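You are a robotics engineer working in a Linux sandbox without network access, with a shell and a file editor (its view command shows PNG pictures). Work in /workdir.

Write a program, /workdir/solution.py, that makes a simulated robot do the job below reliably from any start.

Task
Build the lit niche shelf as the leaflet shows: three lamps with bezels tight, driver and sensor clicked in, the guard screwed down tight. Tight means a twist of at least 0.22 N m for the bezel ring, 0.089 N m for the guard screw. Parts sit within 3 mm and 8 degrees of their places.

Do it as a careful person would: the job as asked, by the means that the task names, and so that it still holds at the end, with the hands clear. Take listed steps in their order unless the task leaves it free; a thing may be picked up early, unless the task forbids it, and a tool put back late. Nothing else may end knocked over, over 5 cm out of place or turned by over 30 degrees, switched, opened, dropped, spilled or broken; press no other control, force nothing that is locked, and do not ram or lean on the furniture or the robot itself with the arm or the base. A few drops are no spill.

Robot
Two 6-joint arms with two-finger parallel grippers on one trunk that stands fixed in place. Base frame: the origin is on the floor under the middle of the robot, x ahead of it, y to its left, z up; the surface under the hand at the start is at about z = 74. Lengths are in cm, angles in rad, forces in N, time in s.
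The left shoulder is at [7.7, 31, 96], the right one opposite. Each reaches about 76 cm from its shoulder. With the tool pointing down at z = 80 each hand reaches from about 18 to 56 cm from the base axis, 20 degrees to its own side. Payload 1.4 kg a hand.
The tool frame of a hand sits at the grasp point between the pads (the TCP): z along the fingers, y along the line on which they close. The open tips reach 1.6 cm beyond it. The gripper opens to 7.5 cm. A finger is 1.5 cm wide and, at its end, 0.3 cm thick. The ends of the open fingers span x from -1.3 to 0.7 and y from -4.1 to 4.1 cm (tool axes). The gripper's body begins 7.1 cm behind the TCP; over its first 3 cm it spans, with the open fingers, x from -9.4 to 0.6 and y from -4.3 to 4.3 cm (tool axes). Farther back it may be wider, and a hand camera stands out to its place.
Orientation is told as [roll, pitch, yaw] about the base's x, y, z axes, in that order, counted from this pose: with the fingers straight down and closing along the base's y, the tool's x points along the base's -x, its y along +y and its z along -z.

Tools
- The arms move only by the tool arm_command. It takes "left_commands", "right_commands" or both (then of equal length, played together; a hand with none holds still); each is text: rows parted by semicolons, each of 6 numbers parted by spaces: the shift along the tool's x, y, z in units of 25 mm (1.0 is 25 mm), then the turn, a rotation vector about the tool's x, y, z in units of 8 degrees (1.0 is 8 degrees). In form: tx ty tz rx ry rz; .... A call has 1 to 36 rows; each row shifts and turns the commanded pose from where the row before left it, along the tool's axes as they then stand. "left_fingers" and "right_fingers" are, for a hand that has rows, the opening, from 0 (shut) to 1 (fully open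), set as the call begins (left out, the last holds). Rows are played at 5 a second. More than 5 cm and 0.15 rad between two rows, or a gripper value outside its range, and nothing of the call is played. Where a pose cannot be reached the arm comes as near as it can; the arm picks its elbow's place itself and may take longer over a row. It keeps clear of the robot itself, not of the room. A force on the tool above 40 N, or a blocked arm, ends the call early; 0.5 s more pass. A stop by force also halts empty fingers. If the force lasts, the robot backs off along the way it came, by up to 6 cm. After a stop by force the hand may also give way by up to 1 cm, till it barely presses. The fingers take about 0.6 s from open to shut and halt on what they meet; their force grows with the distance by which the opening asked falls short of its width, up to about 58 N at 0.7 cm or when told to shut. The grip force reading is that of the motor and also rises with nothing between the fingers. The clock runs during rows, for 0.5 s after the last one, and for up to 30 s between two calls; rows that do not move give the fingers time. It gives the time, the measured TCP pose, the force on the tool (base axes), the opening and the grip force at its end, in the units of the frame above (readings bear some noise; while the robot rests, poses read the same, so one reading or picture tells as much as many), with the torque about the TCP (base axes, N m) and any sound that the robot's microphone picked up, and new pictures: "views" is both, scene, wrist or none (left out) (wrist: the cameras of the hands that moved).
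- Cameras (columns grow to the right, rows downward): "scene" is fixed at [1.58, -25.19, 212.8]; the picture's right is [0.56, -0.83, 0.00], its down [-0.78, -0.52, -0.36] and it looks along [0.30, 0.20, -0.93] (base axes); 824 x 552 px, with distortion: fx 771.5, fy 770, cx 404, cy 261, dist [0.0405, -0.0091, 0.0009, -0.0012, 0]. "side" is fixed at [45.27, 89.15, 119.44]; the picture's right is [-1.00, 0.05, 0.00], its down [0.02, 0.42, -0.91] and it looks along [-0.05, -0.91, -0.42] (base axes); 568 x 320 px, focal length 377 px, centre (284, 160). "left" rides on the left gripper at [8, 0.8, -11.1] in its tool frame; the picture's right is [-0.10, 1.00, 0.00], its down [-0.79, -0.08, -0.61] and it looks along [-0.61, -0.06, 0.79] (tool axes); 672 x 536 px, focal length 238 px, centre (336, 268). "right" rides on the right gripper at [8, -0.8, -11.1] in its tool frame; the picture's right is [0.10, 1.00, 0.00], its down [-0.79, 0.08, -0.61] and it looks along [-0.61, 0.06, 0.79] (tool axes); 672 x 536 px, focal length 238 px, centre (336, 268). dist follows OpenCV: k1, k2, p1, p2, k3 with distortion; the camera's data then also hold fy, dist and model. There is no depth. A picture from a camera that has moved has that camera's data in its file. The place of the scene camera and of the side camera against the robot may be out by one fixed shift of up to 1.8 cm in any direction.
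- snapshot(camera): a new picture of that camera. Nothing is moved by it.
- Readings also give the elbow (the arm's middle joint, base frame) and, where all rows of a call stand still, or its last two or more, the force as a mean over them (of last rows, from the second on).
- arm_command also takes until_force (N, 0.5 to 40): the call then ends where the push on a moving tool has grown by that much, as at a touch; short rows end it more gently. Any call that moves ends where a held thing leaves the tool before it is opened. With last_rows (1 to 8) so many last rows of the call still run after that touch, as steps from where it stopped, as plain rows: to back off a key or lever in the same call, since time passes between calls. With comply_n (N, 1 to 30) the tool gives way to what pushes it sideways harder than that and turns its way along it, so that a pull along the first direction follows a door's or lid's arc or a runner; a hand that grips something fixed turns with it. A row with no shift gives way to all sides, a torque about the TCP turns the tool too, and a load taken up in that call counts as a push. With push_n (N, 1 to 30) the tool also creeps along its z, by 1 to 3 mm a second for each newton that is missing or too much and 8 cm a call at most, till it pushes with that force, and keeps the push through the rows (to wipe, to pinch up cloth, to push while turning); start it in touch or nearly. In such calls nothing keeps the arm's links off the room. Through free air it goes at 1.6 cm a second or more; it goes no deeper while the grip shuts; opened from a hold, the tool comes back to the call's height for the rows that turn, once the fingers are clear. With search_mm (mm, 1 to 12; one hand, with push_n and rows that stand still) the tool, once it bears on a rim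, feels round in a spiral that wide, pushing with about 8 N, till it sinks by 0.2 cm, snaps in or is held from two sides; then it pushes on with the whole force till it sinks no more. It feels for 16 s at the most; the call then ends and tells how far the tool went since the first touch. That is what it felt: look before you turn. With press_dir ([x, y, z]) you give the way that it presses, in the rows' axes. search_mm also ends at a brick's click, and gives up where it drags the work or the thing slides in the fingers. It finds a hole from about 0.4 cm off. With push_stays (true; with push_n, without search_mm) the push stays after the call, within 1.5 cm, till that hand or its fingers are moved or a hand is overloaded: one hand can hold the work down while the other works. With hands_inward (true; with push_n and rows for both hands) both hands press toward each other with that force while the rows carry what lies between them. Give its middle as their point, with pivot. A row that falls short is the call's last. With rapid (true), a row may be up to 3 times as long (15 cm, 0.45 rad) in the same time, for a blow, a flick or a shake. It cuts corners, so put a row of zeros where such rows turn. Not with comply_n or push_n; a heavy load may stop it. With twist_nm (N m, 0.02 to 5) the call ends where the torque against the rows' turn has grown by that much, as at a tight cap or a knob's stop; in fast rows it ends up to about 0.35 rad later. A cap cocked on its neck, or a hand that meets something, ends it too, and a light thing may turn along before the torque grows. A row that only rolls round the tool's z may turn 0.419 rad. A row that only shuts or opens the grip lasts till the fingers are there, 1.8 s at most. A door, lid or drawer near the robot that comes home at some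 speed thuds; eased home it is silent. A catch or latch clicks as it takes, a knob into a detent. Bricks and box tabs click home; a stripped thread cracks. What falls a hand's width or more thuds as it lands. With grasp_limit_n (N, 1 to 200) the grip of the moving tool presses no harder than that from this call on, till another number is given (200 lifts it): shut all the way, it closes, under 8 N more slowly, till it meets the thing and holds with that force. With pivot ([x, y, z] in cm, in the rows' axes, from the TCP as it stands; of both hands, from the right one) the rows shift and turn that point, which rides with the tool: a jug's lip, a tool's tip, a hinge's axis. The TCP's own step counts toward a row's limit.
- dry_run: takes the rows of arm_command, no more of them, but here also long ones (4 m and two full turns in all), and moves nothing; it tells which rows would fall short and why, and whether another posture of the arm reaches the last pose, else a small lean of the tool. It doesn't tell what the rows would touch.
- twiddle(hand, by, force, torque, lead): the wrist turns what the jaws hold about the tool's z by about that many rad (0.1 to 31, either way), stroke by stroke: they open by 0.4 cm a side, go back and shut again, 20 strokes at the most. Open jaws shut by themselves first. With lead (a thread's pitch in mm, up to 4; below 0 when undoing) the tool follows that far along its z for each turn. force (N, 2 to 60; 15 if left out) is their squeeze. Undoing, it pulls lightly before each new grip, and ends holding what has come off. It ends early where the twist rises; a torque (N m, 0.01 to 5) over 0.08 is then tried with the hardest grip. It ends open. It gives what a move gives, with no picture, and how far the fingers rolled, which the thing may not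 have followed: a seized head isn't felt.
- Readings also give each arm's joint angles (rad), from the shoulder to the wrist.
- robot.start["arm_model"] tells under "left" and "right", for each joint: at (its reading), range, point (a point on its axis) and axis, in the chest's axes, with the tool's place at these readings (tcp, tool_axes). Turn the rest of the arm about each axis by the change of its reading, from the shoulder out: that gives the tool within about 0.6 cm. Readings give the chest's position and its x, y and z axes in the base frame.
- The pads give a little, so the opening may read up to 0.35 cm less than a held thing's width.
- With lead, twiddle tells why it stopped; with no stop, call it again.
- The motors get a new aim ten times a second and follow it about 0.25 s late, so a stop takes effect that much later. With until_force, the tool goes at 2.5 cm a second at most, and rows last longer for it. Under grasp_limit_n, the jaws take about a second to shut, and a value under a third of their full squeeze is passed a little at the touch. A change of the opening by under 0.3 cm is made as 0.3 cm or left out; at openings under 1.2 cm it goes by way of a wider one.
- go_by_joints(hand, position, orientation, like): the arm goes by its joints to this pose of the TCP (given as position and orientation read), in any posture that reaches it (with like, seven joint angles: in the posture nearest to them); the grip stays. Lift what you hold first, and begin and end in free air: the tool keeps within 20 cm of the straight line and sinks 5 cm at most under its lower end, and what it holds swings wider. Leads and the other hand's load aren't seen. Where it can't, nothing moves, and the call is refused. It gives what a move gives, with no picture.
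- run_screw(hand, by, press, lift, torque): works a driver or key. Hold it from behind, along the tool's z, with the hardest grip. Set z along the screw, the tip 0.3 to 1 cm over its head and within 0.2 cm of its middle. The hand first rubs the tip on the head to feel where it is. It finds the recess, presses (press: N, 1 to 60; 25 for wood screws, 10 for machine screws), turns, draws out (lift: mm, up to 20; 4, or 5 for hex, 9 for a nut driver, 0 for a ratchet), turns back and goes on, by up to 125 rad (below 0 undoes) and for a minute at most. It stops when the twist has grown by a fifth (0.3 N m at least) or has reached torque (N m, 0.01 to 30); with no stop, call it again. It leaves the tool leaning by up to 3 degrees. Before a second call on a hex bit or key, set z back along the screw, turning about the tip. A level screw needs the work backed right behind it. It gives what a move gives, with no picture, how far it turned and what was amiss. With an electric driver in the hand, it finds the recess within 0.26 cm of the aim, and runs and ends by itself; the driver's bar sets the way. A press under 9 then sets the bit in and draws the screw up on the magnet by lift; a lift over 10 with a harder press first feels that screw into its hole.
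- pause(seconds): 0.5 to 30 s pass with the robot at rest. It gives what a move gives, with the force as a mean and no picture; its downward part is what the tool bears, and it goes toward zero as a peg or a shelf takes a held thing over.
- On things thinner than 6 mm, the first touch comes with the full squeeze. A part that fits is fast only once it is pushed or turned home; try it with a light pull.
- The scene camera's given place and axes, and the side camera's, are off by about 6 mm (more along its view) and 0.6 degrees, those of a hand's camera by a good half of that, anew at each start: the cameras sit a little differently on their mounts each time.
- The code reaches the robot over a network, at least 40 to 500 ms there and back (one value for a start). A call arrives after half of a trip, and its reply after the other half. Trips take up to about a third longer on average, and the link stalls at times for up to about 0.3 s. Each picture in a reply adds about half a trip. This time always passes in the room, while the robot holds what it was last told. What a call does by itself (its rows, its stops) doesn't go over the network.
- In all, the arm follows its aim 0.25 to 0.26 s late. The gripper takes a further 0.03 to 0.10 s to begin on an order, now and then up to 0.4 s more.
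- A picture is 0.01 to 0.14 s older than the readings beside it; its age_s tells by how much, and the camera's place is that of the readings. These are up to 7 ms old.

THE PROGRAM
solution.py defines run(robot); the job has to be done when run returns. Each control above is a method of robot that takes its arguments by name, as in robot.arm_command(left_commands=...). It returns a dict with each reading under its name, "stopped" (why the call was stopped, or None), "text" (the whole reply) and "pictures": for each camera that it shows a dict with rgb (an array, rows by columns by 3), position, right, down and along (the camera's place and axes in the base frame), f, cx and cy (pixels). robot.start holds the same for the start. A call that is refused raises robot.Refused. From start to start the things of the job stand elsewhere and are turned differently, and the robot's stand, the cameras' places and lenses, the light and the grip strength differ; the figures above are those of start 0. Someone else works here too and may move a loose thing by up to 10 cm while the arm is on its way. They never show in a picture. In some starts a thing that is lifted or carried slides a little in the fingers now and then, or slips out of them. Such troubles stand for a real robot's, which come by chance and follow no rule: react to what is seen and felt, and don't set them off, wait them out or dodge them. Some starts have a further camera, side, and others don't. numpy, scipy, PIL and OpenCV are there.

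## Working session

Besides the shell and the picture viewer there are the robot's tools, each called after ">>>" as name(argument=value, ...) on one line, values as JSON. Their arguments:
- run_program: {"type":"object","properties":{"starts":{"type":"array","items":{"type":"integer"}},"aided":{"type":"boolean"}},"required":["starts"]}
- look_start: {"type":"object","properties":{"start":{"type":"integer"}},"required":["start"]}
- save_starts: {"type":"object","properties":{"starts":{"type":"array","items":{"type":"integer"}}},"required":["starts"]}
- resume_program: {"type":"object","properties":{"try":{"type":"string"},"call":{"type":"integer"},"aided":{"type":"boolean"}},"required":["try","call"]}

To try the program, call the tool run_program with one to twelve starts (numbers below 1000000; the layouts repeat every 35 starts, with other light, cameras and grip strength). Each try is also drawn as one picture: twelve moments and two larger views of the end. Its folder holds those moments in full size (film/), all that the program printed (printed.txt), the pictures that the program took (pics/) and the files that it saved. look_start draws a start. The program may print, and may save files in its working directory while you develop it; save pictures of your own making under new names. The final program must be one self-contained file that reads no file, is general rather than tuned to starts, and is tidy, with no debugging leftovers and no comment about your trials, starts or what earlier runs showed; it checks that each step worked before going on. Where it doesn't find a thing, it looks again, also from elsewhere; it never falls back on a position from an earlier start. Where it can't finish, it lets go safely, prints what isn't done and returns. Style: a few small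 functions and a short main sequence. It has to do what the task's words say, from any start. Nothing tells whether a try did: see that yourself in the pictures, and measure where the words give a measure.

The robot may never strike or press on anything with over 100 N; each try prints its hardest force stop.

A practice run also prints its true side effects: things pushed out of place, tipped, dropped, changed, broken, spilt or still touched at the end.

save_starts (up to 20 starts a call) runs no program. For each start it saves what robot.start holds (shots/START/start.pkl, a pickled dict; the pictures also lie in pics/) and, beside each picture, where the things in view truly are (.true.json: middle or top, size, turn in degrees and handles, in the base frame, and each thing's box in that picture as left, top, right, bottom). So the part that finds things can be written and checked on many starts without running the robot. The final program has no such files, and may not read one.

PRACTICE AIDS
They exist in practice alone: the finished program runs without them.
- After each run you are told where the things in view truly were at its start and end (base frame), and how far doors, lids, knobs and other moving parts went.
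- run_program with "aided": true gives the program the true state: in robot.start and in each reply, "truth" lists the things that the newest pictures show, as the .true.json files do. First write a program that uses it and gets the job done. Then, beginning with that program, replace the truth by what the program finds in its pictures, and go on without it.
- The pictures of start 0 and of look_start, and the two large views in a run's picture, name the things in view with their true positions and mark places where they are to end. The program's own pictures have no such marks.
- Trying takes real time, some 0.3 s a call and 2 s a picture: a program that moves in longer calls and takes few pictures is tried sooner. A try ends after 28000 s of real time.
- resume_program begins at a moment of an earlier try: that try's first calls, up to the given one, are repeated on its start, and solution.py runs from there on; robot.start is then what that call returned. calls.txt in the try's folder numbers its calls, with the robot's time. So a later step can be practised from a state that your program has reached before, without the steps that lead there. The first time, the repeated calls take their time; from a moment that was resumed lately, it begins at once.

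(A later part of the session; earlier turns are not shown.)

```bash
cd /workdir && cat src/e_scene.py src/f_rig.py
```

```text
# ---------------------------------------------------------------- the table as the scene camera shows it

CELL = 0.25
GRID = np.stack(np.meshgrid(np.arange(8, 86, CELL), np.arange(-68, 68, CELL), indexing="ij"), -1)
TRAY, TRAY_TOP = (14.65, 12.85), TABLE + 0.9


def level(z, points=GRID):
    return np.concatenate([points, np.full(points.shape[:-1] + (1,), z)], -1)


def cells(points):
    """Column and row of the grid for these points."""
    return (points[..., 1::-1] - GRID[0, 0, ::-1]) / CELL


def disc(radius):
    return cv2.getStructuringElement(cv2.MORPH_ELLIPSE, (2 * round(radius / CELL) + 1,) * 2)


def tone(rgb, wood):
    """Lightness, blueness and greenness over those of the table's wood."""
    r, g, b = np.moveaxis(np.log((rgb + 8) / (wood + 8)), -1, 0)
    return np.stack([g, b - r, g - (r + b) / 2], -1).astype(np.float32)


def likeness(tones, colour):
    return np.exp(-(((tones[..., :2] - colour[:2]) / colour[2:]) ** 2).sum(-1)).astype(np.float32)


def peaks(scores, apart, least, most):
    """Row and column of the highest places that lie this many cells apart, best first."""
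    scores, found = scores.copy(), []
    while len(found) < most and scores.max() > least:
        found.append(np.unravel_index(np.argmax(scores), scores.shape))
        cv2.circle(scores, (int(found[-1][1]), int(found[-1][0])), int(apart), 0, -1)
    return found


def on_level(view, point, z):
    """Where the line of sight through this point meets a height."""
    return view.eye + (point - view.eye) * (z - view.eye[2]) / (point[2] - view.eye[2])


class Scene:
    """One picture, laid flat over the table."""
    LEVEL = 76.6

    def __init__(self, view):
        self.view = view
        pixels = view.project(level(self.LEVEL))
        rgb, self.free = sample(view.image, pixels), sample(view.free, pixels) > 0.9
        warm = self.free & (gap(move(52), (17, 55), GRID) == 0) & (abs(rgb[..., 2] / (rgb[..., 0] + 1) - 0.68) < 0.14)
        self.wood = np.median(rgb[warm & (rgb[..., 1] > np.percentile(rgb[warm, 1], 25))], 0)
        self.tones = tone(rgb, self.wood)

    def clutter(self):
        """Where something other than wood stands."""
        odd = ((self.tones[..., 1] > 0.2) | (self.tones[..., 0] < -0.7)) & self.free
        return cv2.morphologyEx(odd.astype(np.uint8), cv2.MORPH_OPEN, disc(0.75))

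    def specks(self):
        """How much each cell looks like a small bit of metal that lies alone on wood."""
        around = [(cv2.medianBlur(np.clip(100 * self.tones[..., k] + 128, 0, 255).astype(np.uint8), 13) - 128.0) / 100
                  for k in (0, 1)]
        lighter, bluer = self.tones[..., 0] - around[0], self.tones[..., 1] - np.maximum(around[1], -0.03)
        metal = cv2.GaussianBlur(np.maximum(bluer, 0) + 0.25 * abs(lighter) * (bluer > 0.02), (0, 0), 1.2)
        ring = cv2.circle(np.zeros((19, 19)), (9, 9), 6, 1, 2)
        bare = cv2.erode((self.free & (self.clutter() == 0) & (around[0] > -0.65)).astype(np.uint8), disc(1.0))
        return (metal - 3 * cv2.filter2D(metal, -1, ring / ring.sum())) * bare

    def spots(self, kind, most, where=True):
        """Poses where the colours are those of this kind of thing, with their scores, best first."""
        if kind is SCREW:
            scores = 6 * self.specks() * where
            return [(scores[at], move(*GRID[at], self.LEVEL)) for at in peaks(scores, 1.0 / CELL, 0.2, most)]
        size = max(kind.half) + kind.radius + 2
        local = np.stack(np.meshgrid(span(size, CELL), span(size, CELL), indexing="ij"), -1)
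        yaws = np.arange(0, PI, 0.08) if any(kind.half) else [0.0]
        maps = [(likeness(self.tones, colour) * self.free, inner, outer) for colour, inner, outer in kind.looks]
        scores = np.ones((len(yaws),) + self.free.shape, np.float32)
        for score, yaw in zip(scores, yaws):
            distance = gap(turn(yaw * Z), kind.half, local)
            for like, inner, outer in maps:
                zone = ((distance >= inner) & (distance <= outer)).astype(np.float32)
                seen = cv2.filter2D(self.free.astype(np.float32), -1, zone / zone.sum())
                score *= np.maximum(cv2.filter2D(like, -1, zone / zone.sum()), 0) / np.maximum(seen, 0.7)
        best = scores.max(0) ** (1 / len(maps)) * where
        return [(best[at], move(*GRID[at], self.LEVEL) @ turn(yaws[np.argmax(scores[:, at[0], at[1]])] * Z))
                for at in peaks(best, (1.5 * kind.radius + 1.2 * max(kind.half)) / CELL, 0.15, most)]

    def search(self, edges, poses, blur, spread):
        """The best fit of a flat model near the best of these poses."""
        scores = np.concatenate([edge_scores(self.view, edges, some, blur) for some in np.array_split(poses, 20)])
        best = poses[np.argmax(scores)]
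        return Fit([self.view], lambda eye: edges, best, [spread, spread, 0.01, 1e-4, 1e-4, 0.03], (3, 2, 2))

    def shelf(self):
        for _, T in self.spots(SHELF, 1):
            T[2, 3] = SHELF_TOP
            poses = [shifted(T @ turn((a + b) * Z), span(1.5, 0.3), span(1.5, 0.3)) for a in (0, PI) for b in span(0.08, 0.04)]
            fit = self.search(SHELF_EDGES[::2], np.concatenate(poses), 1.5, 1.0)
            trace("scene shelf", fit.share)
            if fit.share > 0.5:
                return fit.pose
        raise Trouble("the shelf is not in sight")

    def table_edge(self):
        """A pose on the table's near edge, with x pointing over the table."""
        poses = np.concatenate([shifted(move(25, 0, TABLE) @ turn(a * Z), span(14, 0.4), [0]) for a in span(0.12, 0.015)])
        strips = [np.c_[np.full(56, x), span(55, 2)[:56], np.zeros(56)] for x in (-2, -0.6, 0.6, 2)]
        pixels = self.view.project(np.array([carry_all(poses, strip) for strip in strips]))
        wooden = likeness(tone(sample(self.view.image, pixels), self.wood), TABLE_WOOD)
        rise = (wooden[2:].mean(0) - wooden[:2].mean(0)) * (sample(self.view.free, pixels).min(0) > 0.9)
        return poses[np.argmax(rise.sum(1))]

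    def trays(self, edge):
        """The two trays, found by the step or the thin shadow along their edges."""
        lightness = tone(sample(self.view.image, self.view.project(level(TRAY_TOP))), self.wood)[..., 0]
        places = {sign: gap(edge @ move(TRAY[0] + 7, 32 * sign), (4, 14), GRID) == 0 for sign in (-1, 1)}
        found = {}
        for yaw in span(0.14, 0.0175):
            spin = cv2.getRotationMatrix2D(cells(np.array([45.0, 0])).tolist(), np.degrees(yaw), 1)
            turned, score = cv2.warpAffine(lightness, spin, lightness.shape[::-1]), 0
            n, m = round(TRAY[0] / CELL), round(TRAY[1] / CELL)
            for axis, along, off in ((0, (2 * m, 1), n), (1, (1, 2 * n), m)):
                for way in (-1, 1):
                    inside, outside = np.roll(turned, 2 * way, axis), np.roll(turned, -2 * way, axis)
                    line_like = np.clip(np.minimum(inside, outside) - turned, -0.02, 0.06)
                    step_like = np.clip(outside - inside, -0.02, 0.1)
                    score = score + np.roll(cv2.blur(line_like + 0.3 * step_like, along), -way * off, axis)
            score = cv2.warpAffine(score, cv2.invertAffineTransform(spin), score.shape[::-1])
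            for sign, place in places.items():
                at = np.unravel_index(np.argmax(score + place), score.shape)
                pose = move(*GRID[at], TRAY_TOP) @ turn(-yaw * Z)
                found[sign] = max(found.get(sign, (-1, None)), (score[at], pose), key=lambda each: each[0])
        trace("trays", [s for s, _ in found.values()])
        return [pose for _, pose in found.values()]


# ---------------------------------------------------------------- both arms and what is known of the table

class Rig:
    """The arms, the shelf and the parts. A Kalman filter over the arms' errors and the shelf's place
    ties the arms and the cameras together."""

    def __init__(self, robot):
        self.robot = robot
        self.arms = [Arm(robot, side) for side in SIDES]
        self.state = np.r_[USUAL_ERRORS, USUAL_ERRORS, 0, 0, 0]
        self.doubt = block_diag(*[arm.first_doubt() for arm in self.arms], np.eye(3))
        self.scene_shift = np.zeros(3)
        self.fitted = []        # parts on the shelf, with their poses in its frame
        self.loose = []         # what the scene camera takes for parts, the likeliest first
        self.strays = []        # parts that were let go somewhere and should be looked for there first
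        self.edge = self.trays = self.clutter = self.bare = None

    @property
    def shelf(self):
        return move(*self.state[-3:-1], SHELF_TOP) @ turn(self.state[-1] * Z)

    def put_shelf(self, T, shift, angle):
        self.state[-3:] = *T[:2, 3], yaw_of(T)
        self.doubt[-3:], self.doubt[:, -3:] = 0, 0
        self.doubt[-3:, -3:] = np.diag([shift, shift, angle]) ** 2

    def set_state(self, state):
        self.state = state
        for arm, errors in zip(self.arms, state[:-3].reshape(2, -1)):
            arm.set_errors(errors)

    def learn(self, arm, seen):
        """Take in that this arm's camera sees the shelf at the pose `seen`."""
        relative, before = inv(arm.pose) @ seen, self.state
        noise = np.diag([0.08, 0.08, 0.08, 0.004, 0.004, 0.002]) ** 2
        self.doubt += np.diag(([0.001] * 6 + [0.04] * 3 + [0] * 2) * 2 + [0.1, 0.1, 0.005]) ** 2

        def miss(state):
            self.set_state(state)
            return step_of(relative @ inv(self.shelf) @ arm.pose)

        state = before
        for _ in range(2):
            r = miss(state)
            H = np.array([(r - miss(state + 1e-5 * e)) / 1e-5 for e in np.eye(len(state))]).T
            gain = self.doubt @ H.T @ np.linalg.inv(H @ self.doubt @ H.T + noise)
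            state = before + gain @ (r + H @ (state - before))
        self.doubt = self.doubt - gain @ H @ self.doubt
        trace("learn", arm.side, miss(before) * [10, 10, 10, 57, 57, 57], miss(state) * [10, 10, 10, 57, 57, 57])
        self.set_state(state)

    def shelf_edges(self, eye):
        """The edges of the shelf and of the parts on it, as far as they are in sight."""
        edges = SHELF_EDGES
        for part in self.fitted:
            if part.kind is not SCREW:
                edges = unhidden(edges, eye, part.pose, part.kind.half, part.kind.radius + 0.15)
                edges = np.r_[edges, placed(part.pose, part.kind.edges(carry(inv(part.pose), eye)))]
        return edges

    def find_shelf(self, view, reach, angle):
        """The shelf as this picture shows it, searched within this many cm and rad of where it was."""
        step = max(0.12, reach / 14)
        poses = np.concatenate([shifted(self.shelf @ turn(a * Z), span(reach, step), span(reach, step))
                                for a in span(angle, 0.03)])
        scores = edge_scores(view, self.shelf_edges(carry(inv(self.shelf), view.eye))[::3], poses, 1.5 + reach / 3)
        spread = [reach] * 3 + [0.005 + angle / 2] * 3
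        fits = [Fit([view], self.shelf_edges, self.shelf, spread, (8, 6, 4, 3, 2, 2) if reach > 1.5 else (4, 3, 2), poses[k])
                for k in np.argsort(-scores)[:1 + 5 * (reach > 1.5)]]
        return max(fits, key=lambda fit: fit.score)

    def sight_shelf(self, arm, view):
        """Learn from this picture of the arm's camera; gives the shelf's pose as that picture shows it."""
        if arm.load:
            view.hide(carry(arm.pose @ arm.load.pose, arm.load.kind.outline()), 4)
        for reach, angle in ((1.2, 0.03), (3, 0.12)):
            fit = self.find_shelf(view, reach, angle)
            trace("shelf", reach, fit.count, round(fit.share, 2))
            if fit.share > 0.55 and fit.count > 60:
                relative = inv(arm.pose) @ fit.pose
                self.learn(arm, fit.pose)
                view.pose = arm.pose @ arm.mount
                return arm.pose @ relative
        raise Trouble("the shelf is not where it was")

    def nearest(self, point):
        return min(self.arms, key=lambda arm: norm(point[:2] - arm.shoulder))

    def use(self, arm):
        """Have the other arm stand aside."""
        for other in self.arms:
            if other is not arm:
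                other.park()
        return arm

    def scene(self):
        self.use(None)
        view = View(self.robot.snapshot(camera="scene")["pictures"]["scene"])
        view.pose[:3, 3] += self.scene_shift
        for arm in self.arms:
            for points in arm.outline():
                view.hide(points)
        return Scene(view)

    def study_shelf(self, swings=(0.0, -0.7, 0.7)):
        for arm in self.arms:
            for swing in swings:
                self.use(arm).travel(arm.viewpoint(self.shelf[:3, 3], swing * arm.sign, 8), width=OPEN)
                self.sight_shelf(arm, arm.look())

    def calibrate(self):
        """Find the shelf and the table, and learn the arms' and the cameras' errors."""
        for arm in self.arms:
            arm.calibrate_camera(self.robot.start["pictures"][arm.side])
        scene = self.scene()
        seen, edge = scene.shelf(), scene.table_edge()
        self.put_shelf(seen, 1.5, 0.015)
        self.study_shelf()
        self.scene_shift = (self.shelf - seen)[:3, 3]
        self.edge, *self.trays = [move(*self.scene_shift) @ T for T in [edge] + scene.trays(edge)]

    def wanted(self, kind):
        return len(kind.seats) - sum(part.kind is kind for part in self.fitted)

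    def on_shelf(self):
        return [Part(SHELF, self.shelf)] + [Part(part.kind, self.shelf @ part.pose) for part in self.fitted]

    def surface(self, point):
        """The height of what lies under a point: shelf, tray or table."""
        if gap(self.shelf, SHELF.half, point) == 0:
            return SHELF_TOP
        return TRAY_TOP if any(gap(T, TRAY, point) == 0 for T in self.trays) else TABLE

    def sweep(self):
        """The table as the hands' cameras show it from above."""
        for arm in self.arms:
            for x, y in ((10, 18), (32, 18), (32, 42), (10, 42)):
                self.use(arm).travel(arm.viewpoint(carry(self.edge, [x, y * arm.sign, 0]), 0, 14), width=OPEN)
                yield Scene(arm.look())

    def survey(self, closely=False):
        """See where the loose parts may be and what else stands on the table."""
        scene, found = self.scene(), []
        shelf, *fitted = self.on_shelf()
        where = carry(inv(self.edge), level(TABLE))[..., 0] > 0.5
        for part in fitted:
            where &= part.distance(GRID) > 0.8
        for each in self.sweep() if closely else [scene]:
            for kind in filter(self.wanted, PARTS):
                for score, T in each.spots(kind, self.wanted(kind) + (6 if kind is SCREW else 2), where):
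                    height = 0.5 if kind is SCREW else kind.height
                    T[:3, 3] = on_level(each.view, T[:3, 3], self.surface(T[:3, 3]) + height)
                    found.append((score / (1 + 2 * (shelf.distance(T[:3, 3]) == 0)), Part(kind, T)))
        self.loose = []
        for _, part in sorted(found, key=lambda each: -each[0]):
            if all(other.kind is not part.kind or other.distance(part.middle) > 0.5 for other in self.loose):
                self.loose.append(part)
        self.clutter = scene.clutter() * where * (shelf.distance(GRID) > 2.5)
        self.bare = where & (likeness(scene.tones, SHADED) > 0.3) & scene.free

    def likely(self):
        return [part for kind in PARTS for part in [p for p in self.loose if p.kind is kind][:self.wanted(kind)]]
```

```bash
cd /workdir && cat src/g_parts.py src/h_plan.py debug.py b.sh o.sh build.py dev.py x12.py
```

```text
# ---------------------------------------------------------------- parts in the hands' pictures

def leanings(most):
    """Upright, and leaning to all sides by up to this angle."""
    rings = np.linspace(0, most, round(most / 0.27) + 1)[1:]
    return [move()] + [turn(t * np.array([np.cos(a), np.sin(a), 0])) for t in rings for a in np.arange(8) * PI / 4]


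def on_side(kind, yaws):
    """Turns of a part that lies on its side."""
    return [turn(a * Z) @ turn(kind.lying[1] * Y) for a in yaws]


def levelled(T):
    """The pose with its z upright, or straight down if it is nearer to that."""
    up = T[:3, 2] * np.sign(T[2, 2])
    return move(*T[:3, 3]) @ turn(np.cross(up, Z)) @ move(*-T[:3, 3]) @ T


def refit(views, kind, T, shift=0.5):
    """The fit of a part that lies near this pose; level, unless the pictures speak against it."""
    lean, spin = 0.02 + kind.leans / 3, 0.2 if kind.ways else 1e-4
    fit = Fit(views, kind.edges, T, [shift] * 3 + [lean, lean, spin], (4, 3, 2, 2))
    if abs(fit.pose[2, 2]) < 0.975:
        return fit
    flat = Fit(views, kind.edges, levelled(fit.pose), [shift] * 3 + [0.006, 0.006, spin], (3, 2, 2))
    return flat if flat.score > 0.85 * fit.score else fit


def search_part(view, kind, near, reach=2.0):
    """The best fit of a part within reach of a pose."""
    near = move(*near[:3, 3]) @ turn(yaw_of(near) * Z)
    turns = leanings(kind.leans)
    if any(kind.half):
        turns = [turn((a + b) * Z) for a in (0, PI) for b in span(0.1, 0.1)]
    elif kind is SENSOR:
        turns += [move(z=-kind.height) @ turn(PI * X)] + [move(z=-1) @ R for R in on_side(kind, span(2.9, 0.48))]
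    starts = []
    for R in turns:
        poses = shifted(near @ R, span(reach, 0.2), span(reach, 0.2), span(1, 1))
        scores = edge_scores(view, kind.edges(carry(inv(near @ R), view.eye))[::2], poses, 2.0)
        starts.append((scores.max(), poses[np.argmax(scores)]))
    fits = []
    for _, T in sorted(starts, key=lambda each: -each[0])[:5]:
        T = refit([view], kind, T).pose
        if kind.ways and not any(kind.half):
            poses = [T @ turn(a * Z) for a in np.arange(0, 2 * PI / kind.ways, 0.08)]
            T = max(poses, key=lambda T: edge_scores(view, kind.edges(carry(inv(T), view.eye)), T, 1.0))
        fits.append(refit([view], kind, T))
    return max(fits, key=lambda fit: fit.score)


def metal(view):
    """How much each pixel differs from the wood around it as bare steel does."""
    rgb = view.rgb.copy()
    rgb[view.free == 0] = np.median(rgb[view.free > 0], 0)
    over_wood = np.log((view.rgb + np.float32(8)) / (cv2.medianBlur(rgb, 41) + np.float32(8)))
    bluer, lighter = over_wood[..., 2] - over_wood[..., 0], over_wood[..., 1]
    return np.clip(np.maximum(bluer / 0.2, (abs(lighter + 0.1) - 0.3) / 0.5), 0, 1)


def screw_scores(view, shine, poses, length):
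    """How well a screw's outline fits at these poses, which are all turned alike."""
    T = poses[len(poses) // 2]
    middle, mask = view.project(carry(T, -0.4 * Z)), np.zeros((64, 64), np.uint8)
    for rings in (((0.3, 0), (0.4, 0.12), (0.4, 0.31)), ((0.2, 0.31), (0.2, length))):
        points = np.vstack([arc(-z * Z, r, Z, 16)[:, :3] for r, z in rings])
        hull = cv2.convexHull((16 * (view.project(carry(T, points)) - middle + 32)).astype(np.int32))
        cv2.fillConvexPoly(mask, hull, 255, cv2.LINE_AA, 4)
    away = cv2.distanceTransform((mask < 70).astype(np.uint8), cv2.DIST_L2, 3)
    offsets = np.argwhere(away < 4.5)[:, ::-1] - 32
    inside, sector = away[away < 4.5] == 0, (np.arctan2(*offsets.T) % (2 * PI) // (PI / 3))
    zones = np.array([inside] + [~inside & (sector == k) for k in range(6)], np.float32).T
    pixels = view.project(carry_all(poses, -0.4 * Z[None])) + offsets
    free = sample(view.free, pixels)
    means = (sample(shine, pixels) * free) @ zones / np.maximum(free @ zones, 0.5 * zones.sum(0) + 1e-6)
    return means[:, 0] - 0.7 * means[:, 1:].mean(1) - 0.4 * means[:, 1:].max(1)


def search_screw(views, options):
    """Score and pose of the best of these options: each is a stack of poses, with the length that shows."""
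    shines, best = [metal(view) for view in views], (-9, None)
    for poses, length in options:
        scores = np.mean([screw_scores(view, shine, poses, length) for view, shine in zip(views, shines)], 0)
        best = max(best, (scores.max(), poses[np.argmax(scores)]), key=lambda each: each[0])
    return best


# ---------------------------------------------------------------- choosing grasps and places

class Ground:
    """How high things stand on the table, one part left out. Their sides slope, to keep the hand off them."""
    SLOPE = 2.0

    def __init__(self, rig, without=None):
        parts, clutter = rig.likely() + rig.on_shelf(), rig.clutter.copy()
        for part in parts + [without] * bool(without):
            clutter[part.distance(GRID) < (0.5 if part.kind is SCREW else 2.2)] = 0
        clutter = cv2.morphologyEx(clutter, cv2.MORPH_OPEN, disc(0.5)) | (GRID[..., 0] < 12)
        things = [(TRAY_TOP + 3, cv2.distanceTransform(1 - clutter, cv2.DIST_L2, 3) * CELL)]
        things += [(TRAY_TOP, gap(T, TRAY, GRID)) for T in rig.trays]
        things += [(carry(part.pose, part.kind.outline())[:, 2].max(), part.distance(GRID)) for part in parts
                   if without is None or norm(part.middle - without.middle) > 0.5 + 0.5 * without.kind.radius]
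        self.height = np.max([np.maximum(top - self.SLOPE * away, TABLE) for top, away in things], 0).astype(np.float32)
        self.room = cv2.distanceTransform((rig.bare & (self.height == TABLE)).astype(np.uint8), cv2.DIST_L2, 3) * CELL

    def under(self, points):
        return np.maximum(sample(self.height, cells(points)), TABLE)

    def free_places(self, kind, near, most=16):
        """Points of the bare table with room for a part and the fingers, those next to `near` first."""
        reach = np.min([norm(GRID - [6, 30 * sign]) for sign in (-1, 1)], 0)
        good = (self.room > kind.radius + max(kind.half) + 1.5) & (reach > 22) & (reach < 47) & (GRID[..., 0] > 20)
        return [np.r_[GRID[at], TABLE] for at in peaks(good / (1 + norm(GRID - near[:2])), 5 / CELL, 0, most)]


def opening(kind):
    return min(kind.width + 1.7, OPEN)


def grasps(kind):
    """Poses of the tool in the frame of a part."""
    yaws = [0, PI] if any(kind.half) else np.arange(24) * PI / 12
    pitches = np.radians(np.arange(-132, 228, 6) if kind.lying else np.arange(-36, 49, 6))
    return np.array([hand_at([*handle, -kind.depth], yaw, pitch) @ inv(pad_point(kind, pitch))
                     for handle in kind.handles for yaw in yaws for pitch in pitches])


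def pad_point(kind, pitch):
    """The place between the pads that goes to a part's grasping depth."""
    return move(0.12, 0, 1.3) if kind.lying else move(np.clip(1.5 * pitch, -0.5, 0.5), 0, 1.55)


def likes(kind, T):
    """All poses in which a part is the same as in this one."""
    n = kind.ways or 24
    return np.array([T @ turn(2 * PI * k / n * Z) for k in range(n)])


def costs(arm, ground, poses, width, steep=0.5):
    """How bad these poses of the tool are: for their tilt, the joints' limits and what the hand would touch."""
    cost = np.full(poses.shape[:-2], np.inf)
    ok = PI - tilt_of(poses) < 0.92
    margins = arm.margins(raised(poses[ok], 1.5)) - [0, 0, 0.08, 0, 0, 0]
    ok[ok] = margins.min(-1) > 0.03
    if ok.any():
        margins, poses = margins[margins.min(-1) > 0.03], poses[ok]
        points = carry_all(poses, hand_points(width))
        deep = np.maximum((ground.under(points) - points[..., 2]).max(-1) - 0.1, 0)
        cost[ok] = (((PI - tilt_of(poses)) / steep) ** 2 + (poses[:, 2, 1] / 0.3) ** 2
                    + 3 * np.exp(-margins / 0.13).sum(-1) + np.where(deep < 1.2, (deep / 0.2) ** 2, np.inf))
    return cost


def rests(kind, point):
    """Poses in which a part may be put down at a point."""
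    yaws = np.arange(12) * PI / 6
    poses = [move(*point + kind.height * Z) @ turn(a * Z) for a in yaws] * (kind is not SCREW)
    if kind.lying:
        poses += [move(*point + kind.lying[0] * Z) @ R for R in on_side(kind, yaws)]
    if kind is SENSOR:
        poses += [T @ turn(0.28 * Y) for T in poses[12:]]
    return poses


def plan(rig, part, seat, tried=()):
    """The arm and the grasp for a part, and where to put it down first if it can't go straight to its seat.

    With `seat` None it only goes out of the way. Poses of the tool in `tried` are avoided.
    """
    kind, ground, width = part.kind, Ground(rig, part), opening(part.kind)
    if not kind.ways and abs(part.pose[2, 2]) < 0.999:
        part.pose = part.pose @ turn(np.arctan2(-part.pose[2, 1], -part.pose[2, 0]) * Z)
    holds = grasps(kind)
    again = sum(8 * (np.einsum("nij,ij->n", (part.pose @ holds)[:, :3, :3], T[:3, :3]) > 2.8) for T in tried)
    take = np.array([costs(arm, ground, part.pose @ holds, width) + again for arm in rig.arms])
    give = np.zeros_like(take)
    if seat is not None:
        ends = likes(kind, raised(rig.shelf @ seat, kind.short))[:, None] @ holds
        give = np.array([costs(arm, ground, ends, width, 0.25).min(0) for arm in rig.arms])
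    total, stages = (take + give + (np.inf if seat is None else 0))[:, None], [None]
    if total.min() > 5:
        near = np.array([30, 50 * np.sign(part.pose[1, 3])]) if seat is None else rig.shelf[:2, 3]
        stages += [T for point in ground.free_places(kind, near) for T in rests(kind, point)]
        if len(stages) > 1:
            put = np.array([costs(arm, ground, np.array(stages[1:])[:, None] @ holds, width) for arm in rig.arms])
            later = (put + give[:, None]).min((0, 2))
            total = np.concatenate([total, take[:, None] + put + later[:, None] + 4], 1)
    a, s, g = np.unravel_index(np.argmin(total), total.shape)
    trace("plan", kind.name, part.pose[:3, 3], "tilt", np.degrees(tilt_of(part.pose)).round(), rig.arms[a].side, "direct",
          total[:, 0].min().round(1), "best", total.min().round(1), "take", take[a, g].round(1), "hand tilt",
          np.degrees(PI - tilt_of(part.pose @ holds[g])).round(), None if s == 0 else stages[s][:3, 3])
    if np.isinf(total.min()):
        raise Trouble(f"no hand can take the {kind.name} where it lies")
    return rig.arms[a], holds[g], stages[s]


# ---- development only
import os, pickle, time, traceback
np.set_printoptions(precision=2, suppress=True, linewidth=200)
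_out = open('out.txt', 'w'); _n = [0]; _calls = [0]; QUIET = set(); REPLAY = None
def say(*a): print(f'{_calls[0]:4d}', *a, file=_out, flush=True)
def keep(name, obj):
    _n[0] += 1
    pickle.dump(obj, open(f'k{_n[0]:03d}_{name}.pkl', 'wb'))
def trace(what, *a):
    if what == 'send':
        r = a[0].reply
        extra = [l for l in r['text'].split('\n') if not l.startswith(('left_', 'right_', 'chest', 'time_s')) and 'joints allow' not in l]
        if extra: say('   !', r['time_s'], a[0].side, extra)
    elif what in QUIET: pass
    else: say('  ', what, *a)
class Tape:
    def __init__(self, robot):
        self.robot, self.file, self.old = robot, open('tape.pkl', 'wb'), []
        self.Refused = getattr(robot, 'Refused', Exception)
        if REPLAY:
            f = open(REPLAY[0] + '/tape.pkl', 'rb')
            try:
                while len(self.old) <= REPLAY[1]: self.old.append(pickle.load(f))
            except EOFError: pass
        self.start = self.serve('start', {})
    def serve(self, name, args):
        if self.old:
            was, old_args, reply = self.old.pop(0)
            assert was == name, (was, name, _calls[0])
            pickle.dump((was, old_args, reply), self.file); self.file.flush()
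            for cam, p in reply.get('pictures', {}).items():
                p['rgb'] = cv2.imdecode(p['rgb'], 1)
            return reply
        reply = self.robot.start if name == 'start' else getattr(self.robot, name)(**args)
        light = dict(reply, pictures={c: dict(p, rgb=cv2.imencode('.png', p['rgb'], [cv2.IMWRITE_PNG_COMPRESSION, 1])[1]) for c, p in reply.get('pictures', {}).items()})
        pickle.dump((name, args, light), self.file); self.file.flush()
        return reply
    def __getattr__(self, name):
        def call(**args):
            reply = self.serve(name, args); _calls[0] += 1
            return reply
        return call
#!/bin/bash
cd /workdir && python3 build.py "$1" $2 $3
#!/bin/bash
# o.sh [from call] [run prefix]: print newest out.txt
d=$(ls -d /workdir/runs/${2:-}* | tail -1); echo $d; awk -v n=${1:-45} '($1+0>=n)||!($1~/^[0-9]+$/)' $d/out.txt | cut -c1-260
# build.py MAIN [run_folder call]: development build, optionally replaying a tape up to a call
import glob,sys
src=''.join(open(f).read() for f in sorted(glob.glob('/workdir/src/[a-x]_*.py')))
tail="""

_run = run
def run(robot):
    try: _run(Tape(robot))
    except Exception:
        say(traceback.format_exc()); print('EXC')
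"""
if len(sys.argv)>2: tail+=f"REPLAY = ({glob.glob('/workdir/runs/'+sys.argv[2]+'*')[0]!r}, {int(sys.argv[3])})\n"
open('/workdir/solution.py','w').write(src+open('/workdir/debug.py').read()+'\n\n'+open(sys.argv[1]).read()+tail)
compile(open('/workdir/solution.py').read(),'s','exec')
# offline helpers: exec the sources
import glob,pickle,sys,json
for _f in sorted(glob.glob('/workdir/src/[a-x]_*.py')): exec(compile(open(_f).read(),_f,'exec'))
from mont import mont
from truth import things,start
np.set_printoptions(precision=3,suppress=True,linewidth=190)
def overlay(view,E,T,agrees=None,s=3,pad=12,size=None):
    u=view.project(carry(T,E[:,:3]));H,W=view.rgb.shape[:2]
    x0,y0=np.clip(u.min(0)-pad,0,[W-20,H-20]).astype(int);x1,y1=np.clip(u.max(0)+pad,[x0+20,y0+20],[W,H]).astype(int)
    if size: s=size/max(x1-x0,y1-y0)
    im=cv2.resize(view.rgb[y0:y1,x0:x1,::-1],None,fx=s,fy=s,interpolation=cv2.INTER_CUBIC)
    for i,v in enumerate(u):
        c=(0,255,0) if agrees is None or agrees[i] else (0,0,255)
        if abs(v).max()<3000: cv2.circle(im,tuple(np.round(((v-[x0,y0]+.5)*s-.5)*16).astype(int)),14,c,-1,cv2.LINE_AA,4)
    return im
def label(im,t):
    im=np.ascontiguousarray(im);cv2.putText(im,t,(2,12),0,.42,(0,0,0),3);cv2.putText(im,t,(2,12),0,.42,(0,255,255),1);return im

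LOG=[]
def trace(*a): LOG.append(a)
class Fake:
    def __init__(self,s): self.start=start(s)
def run(robot):
    arm=Arm(robot,'left') if 'left_position' in robot.start else None
    if arm is None:
        robot.start=robot.pause(seconds=.5);arm=Arm(robot,'left')
    arm.jump=None
    def show(t):
        C=forward(arm.aim,1);T=forward(arm.q,1);say(t,'aim',arm.aim[1:4].round(2),'lag',((arm.aim-arm.q)*1000).round()[1:4],'err',((T-C)[[0,2],3]*10).round(),arm.reply['left_contact_force'])
    def go(goal,step):
        n=int(norm((forward(goal,1)-forward(arm.aim,1))[:3,3])/step)+1;arm.send(np.linspace(arm.aim,goal,n+1)[1:])
    def jump(goal):
        G=forward(goal,1);a=Rotation.from_matrix((G@DOWN)[:3,:3]).as_euler('xyz');arm.read(robot.go_by_joints(hand='left',position=G[:3,3].tolist(),orientation=a.tolist()));arm.aim=goal
    for q4 in (.7,1.1):
      jump(np.array([-.05,.7,1.2,q4,PI/2,0]));show('jump')
      try:
        for e in (.9,.75,.65,.57,.5,.44,.38,.33):
            go(np.array([-.05,1.2-.55*(e-.45)-.25*(q4-.7),e,q4,PI/2,0]),.6);show('move')
            for k in range(2): arm.read(robot.pause(seconds=.6));show('    pause')
            arm.send([],rest=2);show('    zero')
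      except Trouble: show('STOP')
```

```bash
cd /workdir; cat data.py truth.py t7.py mont.py
```

```text
from dev import *
KINDS={k.name:k for k in PARTS}
def tape0(d):
    f=open(d+'/tape.pkl','rb');out=[]
    try:
        while 1: out.append(pickle.load(f))
    except EOFError: return out
def pic(p): return dict(p,rgb=cv2.imdecode(p['rgb'],1))
def read_pose(r,side):
    M=move(*r[side+'_position']);M[:3,:3]=Rotation.from_euler('xyz',r[side+'_orientation']).as_matrix();return M@DOWN
def true_pose(t):
    k=KINDS.get(t['name']);T=move(*t['centre'][:2],t['foot_top_z'][1])@turn(np.radians(t['yaw'])*Z)
    return T@move(y=-.65) if k is HOUSING else T
def unview(d):
    v=View.__new__(View);v.__dict__=dict(d)
    v.image=cv2.GaussianBlur(v.rgb.astype(np.float32),(0,0),.6);return v
import json,glob,pickle
def things(s):
    out={}
    for f in sorted(glob.glob(f'shots/{s}/pics/*.true.json')):
        for t in json.load(open(f))['things']:
            out[(t['name'],tuple(t.get('centre',t.get('top'))))]=t
    return list(out.values())
def start(s): return pickle.load(open(f'shots/{s}/start.pkl','rb'))
from dev import *
def top(view,z=75.5,s=4.0,box=(12,82,-58,64)):
    xs=np.arange(box[1],box[0],-1/s);ys=np.arange(box[3],box[2],-1/s)
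    P=np.stack([xs[:,None]+0*ys,ys+0*xs[:,None],z+0*(xs[:,None]+ys)],-1)
    return sample(view.rgb,view.project(P))
if __name__=='__main__':
    ims=[label(top(View(start(s)['pictures']['scene']),s=float(sys.argv[1]))[...,::-1],str(s)) for s in map(int,sys.argv[3:])]
    mont(ims,int(sys.argv[2]),'v/a.png')
import sys,cv2,numpy as np
def mont(ims,cols,out=None,w=None):
    if w: ims=[cv2.resize(i,(w,int(i.shape[0]*w/i.shape[1])),interpolation=cv2.INTER_AREA if w<i.shape[1] else cv2.INTER_CUBIC) for i in ims]
    H=max(i.shape[0] for i in ims);W=max(i.shape[1] for i in ims)
    rows=(len(ims)+cols-1)//cols
    M=np.zeros((rows*H,cols*W,3),np.uint8)
    for k,i in enumerate(ims):
        M[k//cols*H:k//cols*H+i.shape[0],k%cols*W:k%cols*W+i.shape[1]]=i
    if out: cv2.imwrite(out,M)
    return M
if __name__=='__main__':
    out,cols,w=sys.argv[1],int(sys.argv[2]),int(sys.argv[3])
    mont([cv2.imread(f) for f in sys.argv[4:]],cols,out,w or None)
```

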